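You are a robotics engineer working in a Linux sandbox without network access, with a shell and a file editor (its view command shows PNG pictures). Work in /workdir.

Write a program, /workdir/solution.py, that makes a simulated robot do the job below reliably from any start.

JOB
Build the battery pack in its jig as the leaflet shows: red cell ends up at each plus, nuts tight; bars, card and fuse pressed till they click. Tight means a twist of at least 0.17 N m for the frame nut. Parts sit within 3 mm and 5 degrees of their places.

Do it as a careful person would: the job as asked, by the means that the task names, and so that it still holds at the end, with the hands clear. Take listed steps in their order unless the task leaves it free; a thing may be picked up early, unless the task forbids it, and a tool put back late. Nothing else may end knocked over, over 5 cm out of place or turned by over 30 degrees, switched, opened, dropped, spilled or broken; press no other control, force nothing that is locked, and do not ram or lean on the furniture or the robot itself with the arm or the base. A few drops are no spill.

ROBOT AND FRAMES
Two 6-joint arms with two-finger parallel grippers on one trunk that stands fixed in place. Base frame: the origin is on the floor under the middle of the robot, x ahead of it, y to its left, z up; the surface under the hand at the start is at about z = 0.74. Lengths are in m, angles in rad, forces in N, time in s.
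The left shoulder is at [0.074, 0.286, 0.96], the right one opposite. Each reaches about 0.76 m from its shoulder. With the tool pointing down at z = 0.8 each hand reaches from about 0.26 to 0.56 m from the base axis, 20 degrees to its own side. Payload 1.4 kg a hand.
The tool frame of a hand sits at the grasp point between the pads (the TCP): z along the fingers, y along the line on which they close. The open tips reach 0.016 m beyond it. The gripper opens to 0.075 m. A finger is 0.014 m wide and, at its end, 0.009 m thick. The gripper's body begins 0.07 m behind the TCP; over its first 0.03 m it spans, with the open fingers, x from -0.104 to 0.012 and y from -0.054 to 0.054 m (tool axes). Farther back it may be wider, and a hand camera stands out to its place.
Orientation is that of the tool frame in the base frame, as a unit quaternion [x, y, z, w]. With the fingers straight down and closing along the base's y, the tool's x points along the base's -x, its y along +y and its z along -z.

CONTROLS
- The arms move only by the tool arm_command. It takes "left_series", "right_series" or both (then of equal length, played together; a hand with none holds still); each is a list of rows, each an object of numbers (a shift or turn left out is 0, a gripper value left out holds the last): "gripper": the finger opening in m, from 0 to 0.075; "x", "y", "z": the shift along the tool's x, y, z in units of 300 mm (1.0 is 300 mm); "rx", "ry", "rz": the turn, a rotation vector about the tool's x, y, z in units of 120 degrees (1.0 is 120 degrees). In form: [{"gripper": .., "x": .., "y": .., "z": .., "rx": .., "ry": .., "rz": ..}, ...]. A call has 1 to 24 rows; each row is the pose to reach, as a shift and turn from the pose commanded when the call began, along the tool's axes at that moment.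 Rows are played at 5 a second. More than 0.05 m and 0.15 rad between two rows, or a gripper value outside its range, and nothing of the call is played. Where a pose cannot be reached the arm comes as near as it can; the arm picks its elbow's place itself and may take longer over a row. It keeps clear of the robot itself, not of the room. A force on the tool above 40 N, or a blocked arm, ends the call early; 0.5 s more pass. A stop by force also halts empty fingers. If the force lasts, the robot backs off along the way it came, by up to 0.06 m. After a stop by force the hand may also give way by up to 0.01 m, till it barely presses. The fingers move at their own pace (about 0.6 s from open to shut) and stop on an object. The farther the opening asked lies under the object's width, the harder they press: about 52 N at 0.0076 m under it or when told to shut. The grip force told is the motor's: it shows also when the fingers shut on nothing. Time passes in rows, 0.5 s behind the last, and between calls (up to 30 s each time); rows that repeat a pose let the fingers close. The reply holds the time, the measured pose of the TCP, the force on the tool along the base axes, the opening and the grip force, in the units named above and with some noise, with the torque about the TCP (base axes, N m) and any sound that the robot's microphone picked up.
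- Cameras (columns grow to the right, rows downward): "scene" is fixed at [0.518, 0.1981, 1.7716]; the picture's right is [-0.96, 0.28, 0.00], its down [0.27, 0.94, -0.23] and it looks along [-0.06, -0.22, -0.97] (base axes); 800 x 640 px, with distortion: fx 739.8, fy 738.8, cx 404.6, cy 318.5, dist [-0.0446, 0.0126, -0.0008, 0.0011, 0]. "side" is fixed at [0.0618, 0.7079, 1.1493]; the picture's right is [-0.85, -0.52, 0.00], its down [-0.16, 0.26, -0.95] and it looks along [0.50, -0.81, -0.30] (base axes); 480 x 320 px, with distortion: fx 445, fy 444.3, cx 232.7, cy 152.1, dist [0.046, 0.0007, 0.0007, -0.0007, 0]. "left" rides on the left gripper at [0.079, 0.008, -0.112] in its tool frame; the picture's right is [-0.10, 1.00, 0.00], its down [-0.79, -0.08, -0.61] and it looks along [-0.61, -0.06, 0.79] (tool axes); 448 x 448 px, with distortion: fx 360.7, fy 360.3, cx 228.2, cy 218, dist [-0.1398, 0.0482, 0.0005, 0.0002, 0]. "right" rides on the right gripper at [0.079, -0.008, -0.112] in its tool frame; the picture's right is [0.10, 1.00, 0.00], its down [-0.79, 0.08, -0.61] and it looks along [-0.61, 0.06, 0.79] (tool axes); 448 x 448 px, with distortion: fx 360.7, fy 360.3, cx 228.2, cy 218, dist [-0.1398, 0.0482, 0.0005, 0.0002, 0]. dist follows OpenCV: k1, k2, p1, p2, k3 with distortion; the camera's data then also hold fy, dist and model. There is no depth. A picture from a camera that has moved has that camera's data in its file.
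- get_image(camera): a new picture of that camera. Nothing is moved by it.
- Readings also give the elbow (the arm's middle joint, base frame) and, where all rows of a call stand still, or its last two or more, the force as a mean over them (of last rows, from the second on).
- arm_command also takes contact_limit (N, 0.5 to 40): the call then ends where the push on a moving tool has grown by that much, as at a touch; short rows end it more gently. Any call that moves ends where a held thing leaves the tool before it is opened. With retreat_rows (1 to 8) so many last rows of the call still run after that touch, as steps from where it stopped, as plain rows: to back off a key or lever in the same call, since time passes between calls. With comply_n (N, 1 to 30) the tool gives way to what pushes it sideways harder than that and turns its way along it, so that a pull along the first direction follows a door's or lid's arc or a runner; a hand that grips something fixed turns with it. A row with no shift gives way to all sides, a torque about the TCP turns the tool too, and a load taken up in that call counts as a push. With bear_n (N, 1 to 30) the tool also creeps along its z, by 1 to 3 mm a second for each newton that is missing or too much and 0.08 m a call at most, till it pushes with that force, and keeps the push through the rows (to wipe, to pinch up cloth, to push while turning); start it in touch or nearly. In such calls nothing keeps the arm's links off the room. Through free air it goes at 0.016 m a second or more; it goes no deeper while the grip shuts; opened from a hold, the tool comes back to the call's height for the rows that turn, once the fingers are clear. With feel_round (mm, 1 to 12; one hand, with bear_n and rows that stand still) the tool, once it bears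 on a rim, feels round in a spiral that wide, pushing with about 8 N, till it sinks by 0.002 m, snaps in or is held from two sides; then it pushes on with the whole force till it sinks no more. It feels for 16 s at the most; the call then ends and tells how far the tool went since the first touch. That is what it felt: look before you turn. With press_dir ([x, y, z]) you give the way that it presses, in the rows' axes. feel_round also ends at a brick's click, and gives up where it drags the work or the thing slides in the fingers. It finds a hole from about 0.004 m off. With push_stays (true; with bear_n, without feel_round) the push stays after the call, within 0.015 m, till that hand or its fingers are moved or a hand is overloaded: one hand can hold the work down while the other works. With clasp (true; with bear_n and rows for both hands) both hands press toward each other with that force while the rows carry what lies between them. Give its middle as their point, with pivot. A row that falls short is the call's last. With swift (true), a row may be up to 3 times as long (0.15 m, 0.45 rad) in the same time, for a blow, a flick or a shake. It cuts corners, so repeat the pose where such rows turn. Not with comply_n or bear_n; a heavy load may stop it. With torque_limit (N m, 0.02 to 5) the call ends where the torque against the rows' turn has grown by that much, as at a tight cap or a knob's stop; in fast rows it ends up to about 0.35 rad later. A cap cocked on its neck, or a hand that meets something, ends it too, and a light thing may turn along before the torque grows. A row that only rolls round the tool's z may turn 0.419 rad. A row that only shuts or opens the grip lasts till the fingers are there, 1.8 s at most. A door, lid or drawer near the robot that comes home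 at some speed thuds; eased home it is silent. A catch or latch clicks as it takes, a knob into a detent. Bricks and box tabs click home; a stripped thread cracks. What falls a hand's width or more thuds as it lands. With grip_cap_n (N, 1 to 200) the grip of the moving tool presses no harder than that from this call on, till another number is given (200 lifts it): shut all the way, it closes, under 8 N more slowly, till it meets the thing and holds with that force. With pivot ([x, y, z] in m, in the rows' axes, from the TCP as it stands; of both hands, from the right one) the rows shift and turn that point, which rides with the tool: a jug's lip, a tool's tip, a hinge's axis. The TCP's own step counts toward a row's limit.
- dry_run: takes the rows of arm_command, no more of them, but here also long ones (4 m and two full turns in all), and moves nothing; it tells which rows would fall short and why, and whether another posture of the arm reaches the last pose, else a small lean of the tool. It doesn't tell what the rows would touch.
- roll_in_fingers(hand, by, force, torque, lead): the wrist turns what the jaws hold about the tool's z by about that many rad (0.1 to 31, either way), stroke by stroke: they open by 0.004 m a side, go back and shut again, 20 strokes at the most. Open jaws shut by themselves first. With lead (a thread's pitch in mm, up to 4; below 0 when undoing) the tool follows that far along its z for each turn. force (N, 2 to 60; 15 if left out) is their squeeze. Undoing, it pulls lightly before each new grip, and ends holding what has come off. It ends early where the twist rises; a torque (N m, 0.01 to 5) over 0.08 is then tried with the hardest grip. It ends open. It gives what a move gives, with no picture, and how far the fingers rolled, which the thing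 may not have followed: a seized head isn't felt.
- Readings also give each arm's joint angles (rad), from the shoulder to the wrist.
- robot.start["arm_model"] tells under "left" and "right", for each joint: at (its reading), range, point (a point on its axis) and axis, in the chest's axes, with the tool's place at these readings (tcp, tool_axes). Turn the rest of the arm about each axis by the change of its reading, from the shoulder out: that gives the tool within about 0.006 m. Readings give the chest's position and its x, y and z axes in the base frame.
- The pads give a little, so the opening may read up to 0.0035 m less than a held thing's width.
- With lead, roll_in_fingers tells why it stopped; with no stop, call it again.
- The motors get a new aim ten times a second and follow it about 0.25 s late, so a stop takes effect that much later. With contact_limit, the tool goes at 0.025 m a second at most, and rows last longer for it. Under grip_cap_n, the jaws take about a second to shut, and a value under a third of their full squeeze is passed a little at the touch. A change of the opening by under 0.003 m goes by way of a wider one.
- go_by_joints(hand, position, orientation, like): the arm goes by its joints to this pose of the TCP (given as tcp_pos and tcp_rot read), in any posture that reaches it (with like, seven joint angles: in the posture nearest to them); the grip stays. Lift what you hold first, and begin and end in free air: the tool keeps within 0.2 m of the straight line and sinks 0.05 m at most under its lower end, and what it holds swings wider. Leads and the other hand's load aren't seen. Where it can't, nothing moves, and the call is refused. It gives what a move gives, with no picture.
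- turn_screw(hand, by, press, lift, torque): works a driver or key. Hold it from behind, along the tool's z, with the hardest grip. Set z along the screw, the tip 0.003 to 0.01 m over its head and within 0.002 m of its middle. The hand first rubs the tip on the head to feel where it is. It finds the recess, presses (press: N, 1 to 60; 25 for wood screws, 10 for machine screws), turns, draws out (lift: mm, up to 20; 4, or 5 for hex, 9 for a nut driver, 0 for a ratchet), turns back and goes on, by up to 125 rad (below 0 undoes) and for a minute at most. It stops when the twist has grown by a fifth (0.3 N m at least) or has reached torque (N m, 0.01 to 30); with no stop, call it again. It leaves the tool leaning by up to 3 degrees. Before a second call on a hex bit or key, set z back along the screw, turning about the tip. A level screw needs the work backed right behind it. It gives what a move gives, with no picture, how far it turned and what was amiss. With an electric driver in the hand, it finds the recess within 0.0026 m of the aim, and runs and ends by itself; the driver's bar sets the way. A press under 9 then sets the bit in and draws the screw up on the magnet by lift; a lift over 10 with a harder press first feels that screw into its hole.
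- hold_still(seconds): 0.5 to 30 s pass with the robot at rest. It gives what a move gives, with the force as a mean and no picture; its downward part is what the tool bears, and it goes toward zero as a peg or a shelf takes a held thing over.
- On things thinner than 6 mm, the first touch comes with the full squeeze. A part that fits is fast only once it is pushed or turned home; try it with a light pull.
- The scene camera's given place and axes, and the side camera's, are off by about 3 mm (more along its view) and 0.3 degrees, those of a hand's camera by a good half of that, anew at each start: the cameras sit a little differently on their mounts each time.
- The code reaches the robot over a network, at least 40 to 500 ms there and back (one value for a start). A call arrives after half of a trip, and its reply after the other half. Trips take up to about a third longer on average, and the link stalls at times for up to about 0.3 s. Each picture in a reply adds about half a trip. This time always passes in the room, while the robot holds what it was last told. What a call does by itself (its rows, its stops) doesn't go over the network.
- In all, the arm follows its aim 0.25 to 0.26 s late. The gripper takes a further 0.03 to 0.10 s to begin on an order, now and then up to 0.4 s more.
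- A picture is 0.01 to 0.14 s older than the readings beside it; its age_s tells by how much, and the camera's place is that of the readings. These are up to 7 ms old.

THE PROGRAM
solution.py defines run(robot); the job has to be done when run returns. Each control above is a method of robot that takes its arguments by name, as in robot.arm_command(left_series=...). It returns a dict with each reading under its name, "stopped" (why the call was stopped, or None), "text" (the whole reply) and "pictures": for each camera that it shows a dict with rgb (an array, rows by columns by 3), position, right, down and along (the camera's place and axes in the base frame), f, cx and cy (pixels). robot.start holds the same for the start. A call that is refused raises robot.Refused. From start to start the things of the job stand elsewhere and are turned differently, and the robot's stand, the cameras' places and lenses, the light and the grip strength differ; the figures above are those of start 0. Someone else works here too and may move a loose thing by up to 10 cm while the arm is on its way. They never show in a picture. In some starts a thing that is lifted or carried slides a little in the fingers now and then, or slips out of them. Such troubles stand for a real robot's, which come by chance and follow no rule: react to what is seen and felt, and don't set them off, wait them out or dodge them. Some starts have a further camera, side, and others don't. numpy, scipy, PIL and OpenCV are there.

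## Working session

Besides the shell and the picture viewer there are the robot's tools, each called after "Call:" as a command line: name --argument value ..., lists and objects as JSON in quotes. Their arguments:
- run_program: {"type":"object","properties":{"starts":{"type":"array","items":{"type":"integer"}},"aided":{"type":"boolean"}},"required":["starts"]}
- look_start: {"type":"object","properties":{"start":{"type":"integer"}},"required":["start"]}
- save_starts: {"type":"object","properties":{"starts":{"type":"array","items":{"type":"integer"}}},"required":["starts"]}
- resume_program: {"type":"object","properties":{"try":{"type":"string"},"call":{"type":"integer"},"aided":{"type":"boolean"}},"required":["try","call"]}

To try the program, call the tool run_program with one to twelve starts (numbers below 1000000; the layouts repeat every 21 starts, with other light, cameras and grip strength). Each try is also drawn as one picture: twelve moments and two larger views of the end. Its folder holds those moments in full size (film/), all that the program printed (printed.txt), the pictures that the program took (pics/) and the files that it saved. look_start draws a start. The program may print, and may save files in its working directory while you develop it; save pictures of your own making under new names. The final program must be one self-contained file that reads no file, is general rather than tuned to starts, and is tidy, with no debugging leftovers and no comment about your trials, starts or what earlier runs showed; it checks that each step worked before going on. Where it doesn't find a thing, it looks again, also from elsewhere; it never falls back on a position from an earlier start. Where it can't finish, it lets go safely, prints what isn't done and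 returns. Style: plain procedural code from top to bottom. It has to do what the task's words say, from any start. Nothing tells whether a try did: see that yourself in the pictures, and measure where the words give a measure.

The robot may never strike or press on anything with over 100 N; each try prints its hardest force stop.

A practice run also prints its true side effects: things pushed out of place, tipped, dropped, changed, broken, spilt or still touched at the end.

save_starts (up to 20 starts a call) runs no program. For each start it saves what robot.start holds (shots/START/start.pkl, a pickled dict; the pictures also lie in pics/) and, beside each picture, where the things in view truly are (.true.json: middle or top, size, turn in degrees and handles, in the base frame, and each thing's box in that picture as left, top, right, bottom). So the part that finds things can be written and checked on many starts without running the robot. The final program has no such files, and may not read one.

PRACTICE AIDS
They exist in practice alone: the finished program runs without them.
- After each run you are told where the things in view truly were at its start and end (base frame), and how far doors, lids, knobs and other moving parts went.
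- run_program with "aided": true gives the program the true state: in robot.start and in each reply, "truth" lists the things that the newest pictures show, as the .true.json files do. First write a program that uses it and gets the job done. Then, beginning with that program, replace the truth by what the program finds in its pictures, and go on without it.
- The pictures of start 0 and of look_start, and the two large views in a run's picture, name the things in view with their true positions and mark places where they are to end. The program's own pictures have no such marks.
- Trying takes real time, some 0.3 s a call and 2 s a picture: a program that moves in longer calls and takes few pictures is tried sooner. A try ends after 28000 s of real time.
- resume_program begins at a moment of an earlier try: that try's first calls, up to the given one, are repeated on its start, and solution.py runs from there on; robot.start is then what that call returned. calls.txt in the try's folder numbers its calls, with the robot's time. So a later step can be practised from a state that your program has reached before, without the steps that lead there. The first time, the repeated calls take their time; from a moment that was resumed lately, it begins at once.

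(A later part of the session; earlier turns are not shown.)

```bash
cd /workdir; cat src/e_find.py src/f_plan.py
```

```text
# ---------------------------------------------------------------- following the parts

def is_good(result):
    return result is not None and result.support > 0.4 and result.colour > 0.25 and result.quality > 0.8


def picture_floor(shot, thing):
    """What one picture cannot tell about a part, however many edges agree: its distance most of all."""
    ray = apply(np.linalg.inv(where(thing)), where(shot.camera)[:3, 3]) - thing.shape.middle
    pixel = length(ray) / shot.focus[0]
    root = np.zeros((6, 7))
    root[:, :6] = np.diag(pixel * np.repeat([0.2, 0.3 / thing.shape.radius], 3))
    root[:3, 6] = ray * 0.2 * pixel / thing.shape.radius
    root = adjoint(pose(thing.shape.middle)) @ root
    return root @ root.T


def fit_part(shot, thing):
    slope, floor = relative_slope(thing, shot.camera), picture_floor(shot, thing)
    result = fit(shot, placed([thing]), placed(known(thing)), slope @ world.spread @ slope.T + floor)
    if result is not None:
        result.slope, result.floor = slope, floor
    return result


def track(shot, thing):
    """Fits one part. True if it is seen in its place, False if it is missed there, None if out of sight."""
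    result = thing.result = fit_part(shot, thing)
    if result is None or result.share < 0.15:
        return None
    if is_good(result):
        correct(result.slope, result.motion, result.floor, result.weight)
        return True
    return False if result.share > 0.4 else None


def calibrate_camera(shot, arm):
    """Finds where a hand's camera sits from the outline of the fingers."""
    edges = np.array([np.r_[start + part * (end - start), (end - start) * 1.5 / length(end - start)]
                      for side in BOTH for line in [(FINGER_OUTLINE + (0, arm.gap / 2, 0)) * (1, side, 1)]
                      for start, end in zip(line, line[1:]) for part in evenly(0, 1, 1.5 / length(end - start))])
    slope, floor = relative_slope(arm, arm.camera), np.diag([0.2, 0.2, 0.4, 0.002, 0.002, 0.002]) ** 2
    view, prior = np.linalg.inv(arm.camera.local), slope @ world.spread @ slope.T + floor
    motion = rough_search(shot, view, Record(edges=edges, probes=np.zeros((0, 3)), colours=np.zeros(0)), prior)
    motion, weight, support = fine_search(shot, view, edges, prior, motion)
    if support > 0.5:
        correct(slope, motion, floor, weight)
        shot.mask = robot_mask(shot)


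def align(shot):
    """Finds roughly where the camera is from all that stands on the table."""
    things = [thing for thing in known() if thing.parent.kind != "arm"]
    slope, floor = relative_slope(things[0], shot.camera), np.diag(np.repeat([1.5, 0.006], 3) ** 2)
    result = fit(shot, placed(things), [], slope @ world.spread @ slope.T + floor)
    world.last = result
    if result is not None and result.support > 0.35:
        correct(slope, result.motion, floor, result.weight)


# ---------------------------------------------------------------- the table from above

CELL = 2
MAP_X, MAP_Y = np.arange(100, 950, CELL), np.arange(-650, 650, CELL)


def map_index(points):
    """The row and column of the table's maps at these points."""
    return (points[..., :2] - np.float32((MAP_X[0], MAP_Y[0]))) / CELL


def table_level():
    return world.table.local[2, 3]


def plan_view(shot, height):
    """For each cell of the maps, the pixel that shows it if it lies so high above the table."""
    points = lattice(MAP_X, MAP_Y, [table_level() + height]).reshape(len(MAP_X), len(MAP_Y), 3)
    local = apply(np.linalg.inv(where(shot.camera)), points)
    return np.where((length(local[..., :2]) < 1.1 * local[..., 2])[..., None], project(shot, local), -9)


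def silhouettes(shot, things, margin):
    mask = np.zeros_like(shot.mask)
    view = np.linalg.inv(where(shot.camera))
    for shape, place in placed(things):
        for corners in shape.corners:
            local = apply(view @ place, corners)
            if (length(local[:, :2]) < 1.2 * local[:, 2]).any():
                fill(mask, project(shot, local))
    return cv2.dilate(mask, np.ones((2 * margin + 1,) * 2, np.uint8))


def survey_table(shot):
    """Maps the table top, and the heights of what stands on it and is not a part of the job."""
    pixels = plan_view(shot, 0)
    in_view = sample(shot.mask, pixels, 1) == 0
    bare = in_view & (length(blur(sample(shot.tint, pixels), 1) - tint_of(TABLE_RGB)) < 0.075)
    square = np.ones((3, 3), np.uint8)
    bare = cv2.morphologyEx(np.uint8(bare), cv2.MORPH_OPEN, square)
    if world.top is None:
        _, labels, sizes, _ = cv2.connectedComponentsWithStats(bare)
        world.top = np.zeros_like(bare)
        for label in np.flatnonzero(sizes[1:, 4] > 0.1 * sizes[1:, 4].max()) + 1:
            world.top[labels == label] = 1
        fill(world.top, np.argwhere(world.top)[:, ::-1])
    behind = np.cumsum(cv2.erode(world.top, square, iterations=10), 0) > 0
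    strange = behind & in_view & (bare == 0) & (sample(silhouettes(shot, known(), 3), pixels) == 0)
    _, labels, sizes, _ = cv2.connectedComponentsWithStats(cv2.morphologyEx(np.uint8(strange), cv2.MORPH_OPEN, square))
    large = (labels > 0) & (sizes[labels, 4] * CELL ** 2 > 15000)
    ramp = LEAFLET_SLOPE * CELL * np.cumsum(np.maximum.accumulate(large, 0), 0)
    heights = np.maximum(ramp, np.where((labels > 0) & ~large, STRANGER_HEIGHT, 0))
    world.strangers = np.float32(np.where(in_view, heights, np.maximum(ramp, world.strangers)))


LEAFLET_SLOPE = 1.9
STRANGER_HEIGHT = 70


def height_map(things):
    """How high these parts reach above the table, cell by cell."""
    heights = np.zeros((len(MAP_X), len(MAP_Y)), np.float32)
    blocks = [apply(place, corners) for shape, place in placed(things) for corners in shape.corners]
    for block in sorted(blocks, key=lambda corners: corners[:, 2].max()):
        fill(heights, map_index(block)[:, ::-1], float(block[:, 2].max() - table_level()))
    return heights


def map_cells(points):
    cells = np.int32(map_index(points) + 0.5)
    return np.clip(cells[..., 0], 0, len(MAP_X) - 1), np.clip(cells[..., 1], 0, len(MAP_Y) - 1)


# ---------------------------------------------------------------- finding a part anew

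ON_END, ON_BACK, ON_FACE, ON_HEAD = (0, 0, 0), (0, 90, 0), (0, -90, 0), (180, 0, 0)
FIXED = ("jig", "cell rack", "card rack")
# The ways in which each kind may lie, the usual one first.
RESTS = {kind: [ON_END] for kind in SOLIDS} | {"fuse": [ON_BACK], "card": [ON_BACK, ON_FACE], "frame": [ON_END, ON_BACK, ON_FACE]}
RESTS |= {kind: [ON_END, ON_BACK] for kind in SOLIDS if kind.endswith(("cell", "nut", "bar"))}


def resting(shape, turn):
    """The pose of a part that is turned so (in degrees), with its middle over the origin and lying on z = 0."""
    place = pose(turn=np.array(turn) * DEG)
    low = min(apply(place, corners)[:, 2].min() for corners in shape.corners)
    return pose((*-apply(place, shape.middle)[:2], -low)) @ place


def stencil(shape, rest):
    """A part from straight above: its level, its edges and colours at about that level, and a ring round it."""
    eye = np.array([0.0, 0.0, 1e5])
    edges = facing_edges(shape, rest, eye)
    edges = edges[~is_hidden(eye, edges[:, :3], [(shape, rest)]) & (length(edges[:, 3:5]) > 0.1)]
    level = np.median(edges[:, 2])
    probes = apply(rest, shape.probes[:, :3])
    upward = (shape.probes[:, 3:] @ rest[2, :3] > 0.4) & (np.abs(probes[:, 2] - level) < 9)
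    upward &= ~is_hidden(eye, probes, [(shape, rest)])
    hull = cv2.convexHull(np.float32(apply(rest, np.vstack(shape.corners))[:, :2]))
    around = lattice(*[np.arange(low - 7, high + 7, 2.0) for low, high in zip(hull.min(0)[0], hull.max(0)[0])])
    ring = around[[2.5 < -cv2.pointPolygonTest(hull, tuple(point), True) < 7 for point in around]]
    return level, edges[np.abs(edges[:, 2] - level) < 4], probes[upward, :2], shape.colours[upward], ring


def stencil_score(image, points, weights):
    """The weighted sum of the image at these points round each cell."""
    cells = np.int32(np.round(points / CELL))
    half = np.abs(cells).max(0)
    kernel = np.zeros(2 * half + 1, np.float32)
    np.add.at(kernel, tuple((cells + half).T), weights)
    return cv2.filter2D(image, -1, kernel, borderType=cv2.BORDER_CONSTANT)


def likely_places(shot, thing, rest, count):
    """The poses in which a part that rests so is most like what the picture shows."""
    level, edges, probes, colours, ring = stencil(thing.shape, rest)
    pixels = plan_view(shot, level)
    taken = silhouettes(shot, [other for other in known(thing) if other.kind not in FIXED or thing.kind in FIXED], 0)
    free = sample(shot.mask | taken, pixels, 1) == 0
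    allowed = free & (cv2.dilate(world.top, np.ones((9, 9), np.uint8)) > 0) & (world.strangers < STRANGER_HEIGHT + 10)
    if not allowed.any():
        return []
    window = tuple(slice(max(0, k.min() - 20), k.max() + 20) for k in np.nonzero(allowed))
    pixels, free, allowed = pixels[window], free[window], allowed[window]
    field = [blur(layer * free, 0.8) for layer in cv2.split(edge_field(sample(shot.rgb, pixels)))]
    maps = {colour: sample(colour_map(shot, colour), pixels) * free for colour in set(colours)}
    main = np.bincount(colours).argmax()
    span = np.pi / 2 if thing.kind in FIXED else np.pi
    yaws = [0] if is_round(thing.kind) and abs(rest[2, 2]) > 0.9 else evenly(-span, span, max(6 / thing.shape.radius, 6 * DEG))
    best, best_yaw = np.full(free.shape, -1, np.float32), np.zeros(free.shape)
    for yaw in yaws:
        turn = pose(turn=(0, 0, yaw))[:2, :2].T
        size, angle = length(edges[:, 3:5]), 2 * (np.arctan2(edges[:, 4], edges[:, 3]) + yaw)
        score = sum(stencil_score(layer, edges[:, :2] @ turn, wave * size / size.sum())
                    for layer, wave in zip(field, (np.cos(angle), -np.sin(angle))))
        for colour, image in maps.items():
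            points = probes[colours == colour]
            weights = np.full(len(points), (0.25 + 0.25 * (colour == main) * len(maps)) / len(points) / len(maps))
            if colour == main:
                points, weights = np.vstack([points, ring]), np.r_[weights, np.full(len(ring), -0.3 / len(ring))]
            score += stencil_score(image, points @ turn, weights)
        best_yaw[score > best] = yaw
        best = np.maximum(best, score)
    best[~allowed] = -1
    places = []
    for _ in range(count):
        row, column = np.unravel_index(best.argmax(), best.shape)
        at = (MAP_X[window[0]][row], MAP_Y[window[1]][column], table_level())
        places.append((pose(at, (0, 0, best_yaw[row, column])) @ rest, level))
        cv2.circle(best, (int(column), int(row)), 6, -1, -1)
    return places


def homes_of(thing):
    """The places in the racks where such a part may stand."""
    if thing.kind.endswith("cell"):
        return [("cell rack", pose((x, y, 4))) for x, y in RACK_HOLES]
    return {"card": [("card rack", pose((-25, 0, 4.3), (0, 0.05, 0)))],
            "fuse": [("card rack", pose((29.3, 0, 5.9)))]}.get(thing.kind, [])


def first(kind):
    return next(thing for thing in world.things if thing.kind == kind)


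def guesses(shot, thing, turns):
    """Where a part may be, as (parent, pose on it, doubt, head start)."""
    for kind, local in homes_of(thing):
        rack = first(kind)
        if rack.found and all(length(offset(where(rack) @ local, where(other))[:3]) > 8 for other in known(thing, rack)):
            yield rack, local, [0.8, 0.8, 0.3, 0.02, 0.03, 0.02], 0.1
    ground, eye = height_map([other for other in known() if other.kind in FIXED]), where(shot.camera)[:3, 3]
    for turn in turns:
        for place, level in likely_places(shot, thing, resting(thing.shape, turn), 5):
            height = float(ground[map_cells(apply(place, thing.shape.middle))])
            ray = eye - place[:3, 3] - (0, 0, level)
            yield (world.table, np.linalg.inv(where(world.table)) @ pose(ray * height / ray[2]) @ place,
                   [2, 2, 0.05, 0.001, 0.001, 0.1], -0.1 * (height > 0))


def search(shot, thing, turns):
    """Looks for a part all over a picture, in each of these ways of resting."""
    thing.found, results = False, []
    for parent, local, doubt, head_start in guesses(shot, thing, turns):
        settle(thing, parent, local, doubt)
        result = fit_part(shot, thing)
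        if is_good(result) and result.share > 0.25:
            results.append((result.quality + head_start, parent, local, doubt, result))
    world.last = sorted(results, key=lambda entry: -entry[0])
    if results:
        settle(thing, *max(results, key=lambda entry: entry[0])[1:4])
        thing.found = bool(track(shot, thing))
    return thing.found


# ---------------------------------------------------------------- grasps

PAD = 9
HOVER = 40
SLACK = 3
BAR_GRIP = (0, 16, (0, -8, 8), (15, 12, 9))
CELL_GRIP = (0, 18, (0,), (57, 51, 43))
# For each kind: the axis that the fingers close along, the width there, and where the pads
# may lie along the other level axis and along z, the best first.
GRIPS = {
    "holder": [(0, 56.5, (0, -15, 15, -30, 30, -50, 50), (11, 14))],
    "frame": [(0, 30.5, (0, -20, 20, -45, 45, -70, 70, -100, 100), (9, 11))],
    "plus cell": [CELL_GRIP],
    "minus cell": [CELL_GRIP],
    "nut": [(0, 23, (0,), (11, 13))],
    "blue bar": [BAR_GRIP, (1, 40, (0, -3, 3), (15, 11))],
    "yellow bar": [(0, 16, (0, -12, 12, -28, 28), (15, 12, 9))],
    "red bar": [BAR_GRIP, (1, 40, (0, -3, 3), (15, 11))],
    "card": [(1, 60, (0, -3, 3, -6, 6), (30, 34, 24))],
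    "fuse": [(1, 29, (0, -3, 3, -5.5, 5.5), (22, 26))],
}


@cache
def symmetries(kind):
    """The turns about a part's z that leave it the same."""
    count = 24 if is_round(kind) else 2 if kind.endswith(("bar", "fuse")) else 1
    return np.array([pose(turn=(0, 0, 2 * np.pi * k / count)) for k in range(count)])


def hand_skin():
    """Points over a hand that grips nothing, and opens by SLACK a side: x, y, z, the way they
    move as it opens, and how much room they need (0 to 2)."""
    rows = []
    for index, block in enumerate(hand_blocks(0)):
        finger, piece = divmod(index, len(FINGER) - 1)
        side, need = (BOTH[finger], piece // 2) if finger < 2 else (0, 2)
        block = block + np.outer(side * np.where(block[:, 1] == 0, -0.5, SLACK), (0, 1, 0))
        sizes = [length(block[-1] - block[-1 - step]) for step in (4, 2, 1)]
        shares = lattice(*[np.linspace(0, 1, int(size / (5, 10, 18)[need]) + 2) for size in sizes])
        shares = shares[((shares == 0) | (shares == 1)).any(1)]
        points = np.where(lattice((0, 1), (0, 1), (0, 1)), shares[:, None], 1 - shares[:, None]).prod(2) @ block
        rows += [(*point, side, need) for point in points]
    return np.array(rows, np.float32)


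SKIN = hand_skin()
BULK = np.vstack(hand_blocks(0)[-4:])


def hand_points(tools, widths):
    tools = np.float32(tools)
    opening = np.float32(widths)[:, None] / 2 * tools[:, :3, 1]
    return SKIN[:, :3] @ tools[:, :3, :3].transpose(0, 2, 1) + tools[:, None, :3, 3] + opening[:, None] * SKIN[:, 3, None]


@cache
def grips_of(kind, askew):
    """All the poses of a hand on a part, with their widths and how poorly they hold.
    Those that are askew reach farther, but only serve to fetch the part."""
    leans = [(0, 0), *lattice(np.array([-12, -7, 7, 12]) * DEG, (0, 1.5))] if askew else [(0, 0)]
    rows = []
    for rank, (axis, width, alongs, heights) in enumerate(GRIPS[kind]):
        for sign in BOTH if len(symmetries(kind)) == 1 else (1,):
            closing = sign * np.eye(3)[axis]
            upright = pose_of_axes([np.cross(closing, (0, 0, -1)), closing, (0, 0, -1)], 0)
            for angle, along, height in lattice(np.arange(0, 360, 7.5) * DEG, alongs, heights):
                pads = pose(along * np.eye(3)[1 - axis] + (0, 0, height), closing * angle) @ upright
                cost = 2 * rank + 3 * abs(along) / max(max(alongs), 10) + abs(height - heights[0]) / 8
                rows += [(pads @ pose(turn=(lean, 0, 0)) @ pose((0, 0, -PAD - back)), width, cost + 25 * abs(lean), lean)
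                         for lean, back in leans if not lean or round(angle / DEG) % 15 == 0]
    tools, widths, costs, leans = map(np.array, zip(*rows))
    body = hand_points(tools, widths)[:, SKIN[:, 4] == 2].reshape(-1, 3)
    free = ~np.any([is_inside(solid, body, 8).reshape(len(tools), -1).any(1) for solid in shape_of(kind).solids], 0)
    return Record(tools=tools[free], widths=widths[free], costs=np.float32(costs[free]), askew=leans[free] != 0)


def room_around(*left_out):
    """Height maps of everything but these parts, each with a wider margin than the one before."""
    things = [thing for thing in known(*left_out) if thing.parent.kind != "arm"]
    heights = np.maximum(height_map(things), world.strangers)
    heights[(heights == 0) & (cv2.dilate(world.top, np.ones((9, 9), np.uint8)) == 0)] = -50
    return np.array([cv2.dilate(heights, cv2.getStructuringElement(cv2.MORPH_ELLIPSE, (2 * cells + 1,) * 2)) + above
                     for cells, above in ((0, 0.8), (1, 0.8), (2, 1.5), (4, 6), (8, 14))])


def crowding(tools, widths, room):
    """A cost for how near the hand comes to things at each pose; infinite where it would touch them."""
    costs, need = np.zeros(len(tools)), np.int32(SKIN[:, 4])
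    for start in range(0, len(tools), 100):
        batch = slice(start, start + 100)
        points = hand_points(tools[batch], widths[batch])
        rows, columns = map_cells(points)
        cells = np.ravel_multi_index((need, rows, columns), room.shape)
        for level, cost in ((2, 0.5), (1, 2.5), (0, np.inf)):
            costs[batch][(room[level:].ravel()[cells] > points[..., 2] - float(table_level())).any(1)] = cost
    return costs


def body_room(tools):
    """How far ahead of the robot's base axis the whole hand stays."""
    return (tools[..., 0, :3] @ BULK.T).min(-1) + tools[..., 0, 3]


def strain(arm, tools):
    """A cost for how near its limits the arm is at each pose; infinite beyond them."""
    joints = joints_to_reach(arm, tools)
    slack = np.minimum(joints - arm.limits[0], arm.limits[1] - joints).min(-1)
    elbow = arm.bends[2] + arm.signs[2] * (joints[..., 2] - arm.at[2])
    cost = 4 * np.exp(-slack / 0.15) + 3 * np.exp((0.25 - elbow) / 0.3) + np.maximum(180 - body_room(tools), 0) / 12
    return np.where((slack > 0.05) & (elbow > 0.25) & (body_room(tools) > 115), cost, np.inf)


# ---------------------------------------------------------------- planning a part's way

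REGRASP = 7


def station(thing, place, lift=HOVER):
    """A place of a part, with the cost of each way to hold it there (by arm, equal turn and grip)."""
    tools = (place @ symmetries(thing.kind))[:, None] @ thing.grips.tools
    pitch = np.arctan2(-tools[..., 2, 0], -tools[..., 2, 2])
    tips = tools[..., 2, 3] + FINGER[0][2] * tools[..., 2, 2] + np.abs(tools[..., 2, 1]) * thing.grips.widths / 2
    use = (np.abs(tools[..., 2, 1]) < 0.3) & (pitch > -42 * DEG) & (pitch < 70 * DEG)
    use &= tips < apply(place, thing.shape.corners[0])[:, 2].max() - 2
    costs = np.full((len(world.arms), *use.shape), np.inf, np.float32)
    for row, arm in zip(costs, world.arms):
        row[use] = np.maximum(strain(arm, tools[use]), strain(arm, raised(tools[use], lift)))
    return Record(place=place, costs=costs + np.float32((pitch / DEG - 10) / 30) ** 2, checked=False)


def check_room(thing, stop, room):
    """Adds to a station's costs how near the hand comes to other things."""
    turns, grips = np.nonzero(np.isfinite(stop.costs).any(0))
    tools = stop.place @ symmetries(thing.kind)[turns] @ thing.grips.tools[grips]
    stop.costs[:, turns, grips] += crowding(tools, thing.grips.widths[grips], room)
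    stop.checked = True
    return stop


def free_spots(thing, room):
    """Poses in which a part may be put down for a new grasp."""
    spots = [where(first(kind)) @ local for kind, local in homes_of(thing) if thing.kind == "fuse"]
    taken = (room[3] > 7) | (cv2.erode(world.top, np.ones((15, 15), np.uint8)) == 0)
    rest = resting(thing.shape, RESTS[thing.kind][0])
    corners = apply(rest, np.vstack(thing.shape.corners))
    sole = lattice(*[evenly(low - 6, high + 6, 6) for low, high in zip(corners.min(0)[:2], corners.max(0)[:2])], [0])
    centres = lattice(np.arange(260, 620, 20), np.arange(-400, 401, 20), [table_level()])
    for yaw in [0] if is_round(thing.kind) else np.arange(0, 2 * np.pi / (len(symmetries(thing.kind)) if rest[2, 2] > 0.9 else 1), 15 * DEG):
        turn = pose(turn=(0, 0, yaw))
        free = centres[~taken[map_cells(centres[:, None] + apply(turn, sole))].any(1)]
        while len(free):
            spots.append(pose(free[0]) @ turn @ rest)
            free = free[length(free - free[0]) > (50 if is_round(thing.kind) else 70)]
    return spots


def best_way(thing, start, spots, goal):
    """The cheapest way from station to station: its cost and its legs as (from, to, arm, grip)."""
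    stops = [goal, *spots]
    costs = np.array([stop.costs.min(1) for stop in stops])
    onward, holding = np.r_[0, np.full(len(spots), np.inf)], []
    for _ in range(4 if spots else 1):
        table = costs + np.float32(onward)[:, None, None]
        holding.append((table.min(0) + thing.grips.costs, table.argmin(0)))
        onward = np.r_[0, (costs[1:] + holding[-1][0]).min((1, 2)) + REGRASP]
    legs, total = [], (start.costs.min(1) + holding[-1][0]).min()
    while start is not goal and np.isfinite(total):
        value, following = holding.pop()
        arm, grip = np.unravel_index((start.costs.min(1) + value).argmin(), value.shape)
        legs.append((start, stops[following[arm, grip]], arm, grip))
        start = legs[-1][1]
    return total, legs


def is_in_reach(arm, tool):
    """Asks the robot about poses near its body, which the arm's model doesn't cover."""
    if body_room(tool) > 195:
        return True
    joints = np.linspace(joints_for(arm, arm.read), joints_to_reach(arm, tool), 5)[1:]
    rows = rows_for(arm.read, [chain(arm, angles)[0] for angles in joints])
    return "4 (" not in world.robot.dry_run(**{arm.name + "_series": rows})["text"]


def hold_at(thing, stop, arm, grip):
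    """The part's pose at a station, in the one of its equal turns that suits this grip."""
    return stop.place @ symmetries(thing.kind)[stop.costs[arm, :, grip].argmin()]


def plan(thing, seat, by_table, askew):
    """The first leg of a part's best way to its seat, or None."""
    thing.grips, room = grips_of(thing.kind, askew), room_around(thing)
    start = check_room(thing, station(thing, where(thing)), room)
    goal = check_room(thing, station(thing, seat_pose(seat), seat.depth + 20), room)
    goal.costs[..., thing.grips.askew | ((thing.grips.tools[:, 2, 2] > -0.999) & (thing.kind == "nut"))] = np.inf
    spots = [station(thing, spot) for spot in free_spots(thing, room)] if by_table else []
    for _ in range(150):
        cost, legs = best_way(thing, start, spots, goal)
        if not legs:
            break
        if [check_room(thing, stop, room) for _, stop, _, _ in legs if not stop.checked]:
            continue
        blocked = [(stop, arm, grip) for *ends, arm, grip in legs for stop in ends
                   if not is_in_reach(world.arms[arm], hold_at(thing, stop, arm, grip) @ thing.grips.tools[grip])]
        if not blocked:
            _, stop, arm, grip = legs[0]
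            turn = np.linalg.inv(start.place) @ hold_at(thing, start, arm, grip)
            base = first(seat.base) if stop is goal else world.table
            end = np.linalg.inv(where(base)) @ hold_at(thing, stop, arm, grip) @ np.linalg.inv(turn)
            return Record(cost=cost, thing=thing, arm=world.arms[arm], grip=turn @ thing.grips.tools[grip],
                          width=thing.grips.widths[grip], base=base, end=end, legs=legs)
        for stop, arm, grip in blocked:
            tools = (stop.place @ symmetries(thing.kind))[:, None] @ thing.grips.tools
            tool = hold_at(thing, stop, arm, grip) @ thing.grips.tools[grip]
            alike = (tools[..., :3, :3] * tool[:3, :3]).sum((-1, -2)) > 2.99
            stop.costs[arm][alike & (body_room(tools) < body_room(tool) + 1)] = np.inf
    return None


def choose_leg(things, seat):
    """The best next move toward a seat of any of these parts; the wider searches are made only where needed."""
    legs = []
    for by_table, askew, enough in ((False, False, 11), (True, False, np.inf), (True, True, np.inf)):
        legs += filter(None, (plan(thing, seat, by_table, askew) for thing in things))
        if any(leg.cost < enough for leg in legs):
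            return min(legs, key=lambda leg: leg.cost)
    raise Trouble(f"no grasp takes the {seat.kind} to its place")
```

```bash
cd /workdir; cat src/g_move.py src/h_seats.py src/i_look.py src/j_skills.py
```

```text
# ---------------------------------------------------------------- moving

ROW_UNITS = np.repeat([300, 120 * DEG], 3)


def act(control, **arguments):
    """Calls the robot and takes in its readings."""
    reply = getattr(world.robot, control)(**arguments)
    for arm in world.arms:
        note_pose(arm, read_pose(reply, arm.name))
        arm.gap = 1000 * reply[arm.name + "_finger_gap"]
    return reply


def rows_for(origin, readings):
    return [dict(zip(("x", "y", "z", "rx", "ry", "rz"), map(float, offset(origin, reading) / ROW_UNITS)))
            for reading in readings]


def play(arm, readings, gap=None, **options):
    """Moves a hand through poses that are given as the robot reads them."""
    for start in range(0, len(readings), 24):
        rows = rows_for(readings[start - 1] if start else arm.read, readings[start:start + 24])
        if gap is not None:
            rows[0]["gripper"] = float(np.clip(gap, 0, 75)) / 1000
        reply = act("arm_command", **{arm.name + "_series": rows}, **options)
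        if reply["stopped"]:
            break
    return reply


def between(start, end, step=35.0, turn=0.12):
    """Poses in a straight line after start and up to end."""
    motion = offset(start, end)
    count = int(max(length(motion[:3]) / step, length(motion[3:]) / turn)) + 1
    return [moved(start, motion * (k + 1) / count) for k in range(count)]


def go(arm, target, step=35.0, gap=None, **options):
    """Moves a hand straight to where it truly is at the target."""
    goal = reading_for(arm, target)
    return play(arm, between(arm.read, goal, step) + [goal], gap, **options)


def check_move(arm, reply):
    if arm.held and arm.gap < arm.held.width - 5:
        raise Trouble(f"the {arm.held.kind} slipped out of the fingers")
    if reply["stopped"]:
        raise Trouble(f"the {arm.name} arm was stopped: {reply['stopped']}")


def servo(arm, target, within, turn=0.012, tries=4):
    """Corrects a hand till its grasp point, or the foot of what it holds, is at the target.
    The joints stick a little, so the wrist is left alone once it is near enough."""
    point = arm.held.local[:3, 3] if arm.held else np.zeros(3)
    for _ in range(tries):
        shift = apply(target, point) - apply(where(arm), point)
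        if length(offset(where(arm), target)[3:]) > turn or length(shift) > 6:
            goal = reading_for(arm, target)
        elif length(shift * (1, 1, 0.6)) > within:
            joints = joints_for(arm, arm.read)
            motions = chain(arm, joints)[1][:, :3]
            joints[:3] += np.linalg.solve(motions[:3] + np.cross(motions[3:].T, apply(arm.read, point)).T, shift)
            goal = chain(arm, joints)[0]
        else:
            break
        check_move(arm, play(arm, between(arm.read, goal, 10) + [goal]))


def spaced(arm, joints, step, turn):
    """Read poses along a path of joint angles, as far apart as a row may be."""
    poses = [chain(arm, angles)[0] for angles in joints]
    motions = np.array([offset(a, b) for a, b in zip(poses, poses[1:])])
    rows = np.r_[0, np.cumsum(np.maximum(length(motions[:, :3]) / step, length(motions[:, 3:]) / turn))]
    shares = np.linspace(0, 1, int(rows[-1]) + 3)[1:]
    marks = rows[-1] * np.minimum(shares * 1.1, 0.5 + shares / 2)
    return [chain(arm, angles)[0] for angles in np.transpose([np.interp(marks, rows, angle) for angle in joints.T])]


def park_pose(arm):
    return pointing_down((200, arm.side * 520, 980), arm.side * 50 * DEG)


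def path_depth(arm, joints, room):
    """How deep the hand and its load come into the room that other things need."""
    reads = np.array([chain(arm, angles)[0] for angles in joints])
    tools = np.array([locate_hand(arm, read)[0] for read in reads])
    points = hand_points(tools, np.full(len(tools), max(arm.gap, 30)))
    if arm.held:
        load = apply(arm.held.local, arm.held.shape.edges[::3, :3])
        points = np.hstack([points, [apply(tool, load) for tool in tools]])
    body = np.minimum(body_room(reads[[0, -1]]).min(), 170) - body_room(reads)[reads[:, 2, 3] < 930].min(initial=999)
    return max((room[map_cells(points)] + table_level() - points[..., 2]).max(), body - 3)


def route(arm, target):
    """Joint angles that lead up, over everything and down to the target, by the lowest clear way."""
    start, room = where(arm), room_around()[-1]
    ends = [joints_for(arm, arm.read), joints_to_reach(arm, target)]
    drawn_in = joints_for(arm, pointing_down((330, arm.side * 300, 940)))
    shares, ways = np.linspace(0, 1, 41)[:, None], []
    for lift, pull in sorted(lattice(np.arange(0, 141, 20), (0, 0.3, 0.6, 1)), key=lambda way: way @ (1, 150)):
        level = min(start[2, 3], target[2, 3]) + lift
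        up, down = (joints_to_reach(arm, np.array([raised(end, share * max(0, level - end[2, 3])) for share in shares[::4, 0]]))
                    for end in (start, target))
        over = up[-1] + shares * (down[-1] - up[-1])
        over[:, 1:5] += pull * np.sin(np.pi * shares) * (drawn_in - over)[:, 1:5]
        over = np.clip(over, *(arm.limits + [[0.02], [-0.02]]))
        ways.append((path_depth(arm, over, room), np.vstack([ends[0], up[1:-1], over, down[-2:0:-1], ends[1]])))
        if ways[-1][0] <= 0:
            break
    return min(ways, key=lambda way: way[0])[1]


def sweep(arm, joints, gap=None):
    check_move(arm, play(arm, spaced(arm, joints, *((28, 0.11) if arm.held else (40, 0.125))), gap))


def park(arm):
    if length(where(arm)[:3, 3] - park_pose(arm)[:3, 3]) > 100:
        sweep(arm, route(arm, park_pose(arm)))


def travel(arm, target, gap=None):
    """Takes a hand to a pose in free air, with the other one out of the way."""
    for other in world.arms:
        if other is not arm:
            park(other)
    sweep(arm, route(arm, target), gap)


def set_fingers(arm, gap):
    return play(arm, [arm.read] * 3, gap)


def bear_down(arm, force, **options):
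    """Presses straight down with this force."""
    down = [-float(part) for part in where(arm)[2, :3]]
    return play(arm, [arm.read] * 10, bear_n=force, press_dir=down, **options)

# ---------------------------------------------------------------- the leaflet

def seat(kind, base, at, depth, clicks=False):
    """Where a part goes on another one, and how far it sinks into it on the way."""
    return Record(kind=kind, base=base, local=pose(at), depth=depth, clicks=clicks, thing=None)


def leaflet_steps():
    cells = [seat(kind, "holder", (ROW, POCKETS[i], 4.5), 13.2)
             for kind, pockets in (("plus cell", (0, 1, 4, 5)), ("minus cell", (2, 3, 6, 7))) for i in pockets]
    return [seat("holder", "jig", (0, 0, 11.2), 6.8), *cells,
            seat("frame", "holder", (ROW, 0, 62.4), 25.6),
            *[seat("nut", "holder", (ROW, y, 74.6), 13.4) for y in POSTS],
            *[seat(kind, "holder", (ROW, y, 70.7), 3.9, True)
              for kind, y in (("blue bar", -67.2), ("yellow bar", 0), ("red bar", 67.2))],
            seat("card", "holder", (-19.15, -35, 5), 12.7, True),
            seat("fuse", "holder", (-19.15, 50.1, 6.7), 11, True)]


def seat_pose(seat):
    return where(first(seat.base)) @ seat.local

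# ---------------------------------------------------------------- looking

NUDGED = [2.5, 2.5, 0.1, 0.002, 0.002, 0.08]
SLID = [2, 0.1, 2, 0.004, 0.07, 0.004]


def follow(shot, thing):
    """Tracks a part; one that is missed in its place is sought a little way round."""
    thing.seen = track(shot, thing)
    if thing.seen is False and thing.kind not in FIXED:
        before = world.spread.copy()
        loosen(thing, 2 * np.array(SLID if thing.parent.kind == "arm" else NUDGED))
        thing.seen = track(shot, thing) or False
        if not thing.seen:
            world.spread = before


def look(arm):
    """Takes a picture with a hand's camera, and fits all that it shows."""
    picture = world.robot.get_image(camera=arm.name)["pictures"][arm.name]
    note_pose(arm, camera_pose(picture) @ np.linalg.inv(arm.mount))
    shot = develop(picture, arm.camera)
    if arm.gap > 25 and not arm.held:
        calibrate_camera(shot, arm)
    slope = relative_slope(first("jig"), arm.camera)[:3]
    if np.trace(slope @ world.spread @ slope.T) > 4 ** 2:
        align(shot)
    for thing in known():
        follow(shot, thing)
    return shot


def look_from_above():
    for arm in world.arms:
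        park(arm)
    return develop(world.robot.get_image(camera="scene")["pictures"]["scene"], world.scene)


def survey():
    """Checks all parts in the scene camera's picture, and finds those that are not where they were."""
    shot = look_from_above()
    for thing in known():
        follow(shot, thing)
        thing.found = thing.seen is not False or thing.kind in FIXED
    for thing in world.things:
        if not thing.found:
            search(shot, thing, RESTS[thing.kind])
    survey_table(shot)


def set_up(robot):
    world.__dict__.update(robot=robot, state=np.zeros(STATES), spread=np.zeros((STATES, STATES)), used=0, nodes=[],
                          top=None, strangers=0, seats=leaflet_steps())
    world.table = add_node(None, pose((0, 0, 740)), [0, 0, 10, 0, 0, 0])
    world.scene = add_node(None, camera_pose(robot.start["pictures"]["scene"]), [3, 3, 5] + [0.005] * 3, balance=None)
    world.arms = [add_arm("left", 1, robot.start), add_arm("right", -1, robot.start)]
    kinds = sorted([*FIXED, *(seat.kind for seat in world.seats)], key=lambda kind: -shape_of(kind).radius)
    world.things = [add_node(world.table, np.eye(4), np.zeros(6), kind=kind, shape=shape_of(kind), found=False)
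                    for kind in sorted(kinds, key=lambda kind: kind not in FIXED)]
    for arm in world.arms:
        sweep(arm, np.linspace(joints_for(arm, arm.read), joints_for(arm, park_pose(arm)), 40), 75)
    shot = look_from_above()
    survey_table(shot)
    world.strangers *= 0
    for thing in world.things:
        search(shot, thing, RESTS[thing.kind][:thing.kind != "card"])
    survey_table(shot)


def get_bearings():
    """Lets each hand look at the table from a few sides, which tells how far off its readings are."""
    x, y, _ = where(first("jig"))[:3, 3]
    for arm in world.arms:
        for ahead, aside, height, yaw, pitch in ((0, 130, 220, -20, 0), (60, 100, 160, -80, 20), (40, 150, 140, 45, 5)):
            at = (min(x, 380) + ahead, y / 2 + arm.side * aside, table_level() + height)
            travel(arm, pointing_down(at, arm.side * yaw * DEG, pitch * DEG))
            look(arm)

# ---------------------------------------------------------------- handling a part

def pick(leg):
    arm, thing = leg.arm, leg.thing
    grip = leg.grip
    tool, wider = where(thing) @ grip, np.array([8, 4, 0])
    costs = crowding(np.array([tool] * 3), leg.width + wider, room_around(thing))
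    gap = leg.width + 2 * SLACK + wider[np.minimum(costs, 9).argmin()]
    travel(arm, raised(tool, HOVER), gap)
    loosen(thing, NUDGED if thing.parent is world.table else np.multiply(NUDGED, 0.2))
    look(arm)
    shift = offset(tool, where(thing) @ grip)
    if not thing.seen or length(shift[:3]) > 10 or length(shift[3:]) > 0.2:
        raise Trouble(f"the {thing.kind} is not where it was")
    servo(arm, raised(where(thing) @ grip, 20), 2.5, 0.03)
    look(arm)
    servo(arm, where(thing) @ grip, 0.8)
    miss = offset(where(thing) @ grip, where(arm))
    set_fingers(arm, 0)
    if abs(arm.gap + 1.5 - leg.width) > 3.5:
        set_fingers(arm, gap)
        raise Trouble(f"the fingers missed the {thing.kind}")
    settle(thing, arm, np.linalg.inv(moved(grip, miss * (1, 0, 1, 0, 1, 0))), [0.5, 0.15, 0.5, 0.01, 0.02, 0.01], (0, 0, PAD))
    arm.held, thing.width = thing, leg.width
    check_move(arm, go(arm, raised(where(arm), HOVER), 15))


def line_up(arm, base, local, depth):
    """Brings the held part to just over its place on a base, going by the hand's camera."""
    thing = arm.held

    def hand(height):
        return raised(where(base) @ local, height) @ np.linalg.inv(thing.local)

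    travel(arm, hand(depth + 20))
    loosen(thing, SLID, (0, 0, PAD))
    look(arm)
    servo(arm, hand(depth + 4), 1.5)
    loosen(thing, np.multiply(SLID, 0.3), (0, 0, PAD))
    look(arm)
    if not thing.seen:
        raise Trouble(f"the {thing.kind} is not seen in the fingers")
    servo(arm, hand(depth + 2), 0.6, 0.008, 5)
    return hand


def let_go(arm, base):
    thing, arm.held = arm.held, None
    place = where(thing)
    settle(thing, base, np.linalg.inv(where(base)) @ place, [0.7, 0.7, 0.7, 0.02, 0.02, 0.02])
    set_fingers(arm, thing.width + 2 * SLACK)
    check_move(arm, go(arm, raised(where(arm), HOVER), 15))


def put_down(leg):
    arm = leg.arm
    hand = line_up(arm, leg.base, leg.end, 0)
    servo(arm, hand(0), 0.7)
    let_go(arm, world.table)
    look(arm)


def height_over(arm, target):
    return where(arm)[2, 3] - target[2, 3]


def insert(leg, seat):
    arm, base = leg.arm, first(seat.base)
    hand = line_up(arm, base, leg.end, seat.depth)
    print("   before", six(offset(where(base) @ leg.end, where(leg.thing))), fmt(where(leg.thing)[:3, 3] - seat_pose(seat)[:3, 3]))
    if seat.kind == "holder":
        go(arm, hand(-1), 3)
    else:
        bear_down(arm, 25 if seat.clicks else 8, feel_round=3)
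    print("   after", six(offset(where(base) @ leg.end, where(leg.thing))), fmt(where(leg.thing)[:3, 3] - seat_pose(seat)[:3, 3]))
    loosen(leg.thing, SLID, (0, 0, PAD))
    look(arm)
    print("   seen", six(offset(where(base) @ leg.end, where(leg.thing))), fmt(where(leg.thing)[:3, 3] - seat_pose(seat)[:3, 3]))
    if seat.kind == "nut":
        for _ in range(4):
            reply = act("roll_in_fingers", hand=arm.name, by=12, force=15, torque=0.25, lead=1.5)
            print("   nut", fmt(where(leg.thing)[:3, 3] - seat_pose(seat)[:3, 3]))
            if "twist" in reply["text"] or reply["stopped"]:
                break
    let_go(arm, base)
    look(arm)
    print("   seated", six(offset(where(base) @ leg.end, where(leg.thing))), fmt(where(leg.thing)[:3, 3] - seat_pose(seat)[:3, 3]))


def fill_seat(seat):
    for _ in range(4):
        leg = choose_leg([thing for thing in known(*(other.thing for other in world.seats)) if thing.kind == seat.kind], seat)
        pick(leg)
        if leg.base is not world.table:
            insert(leg, seat)
            seat.thing = leg.thing
            return
        put_down(leg)
```

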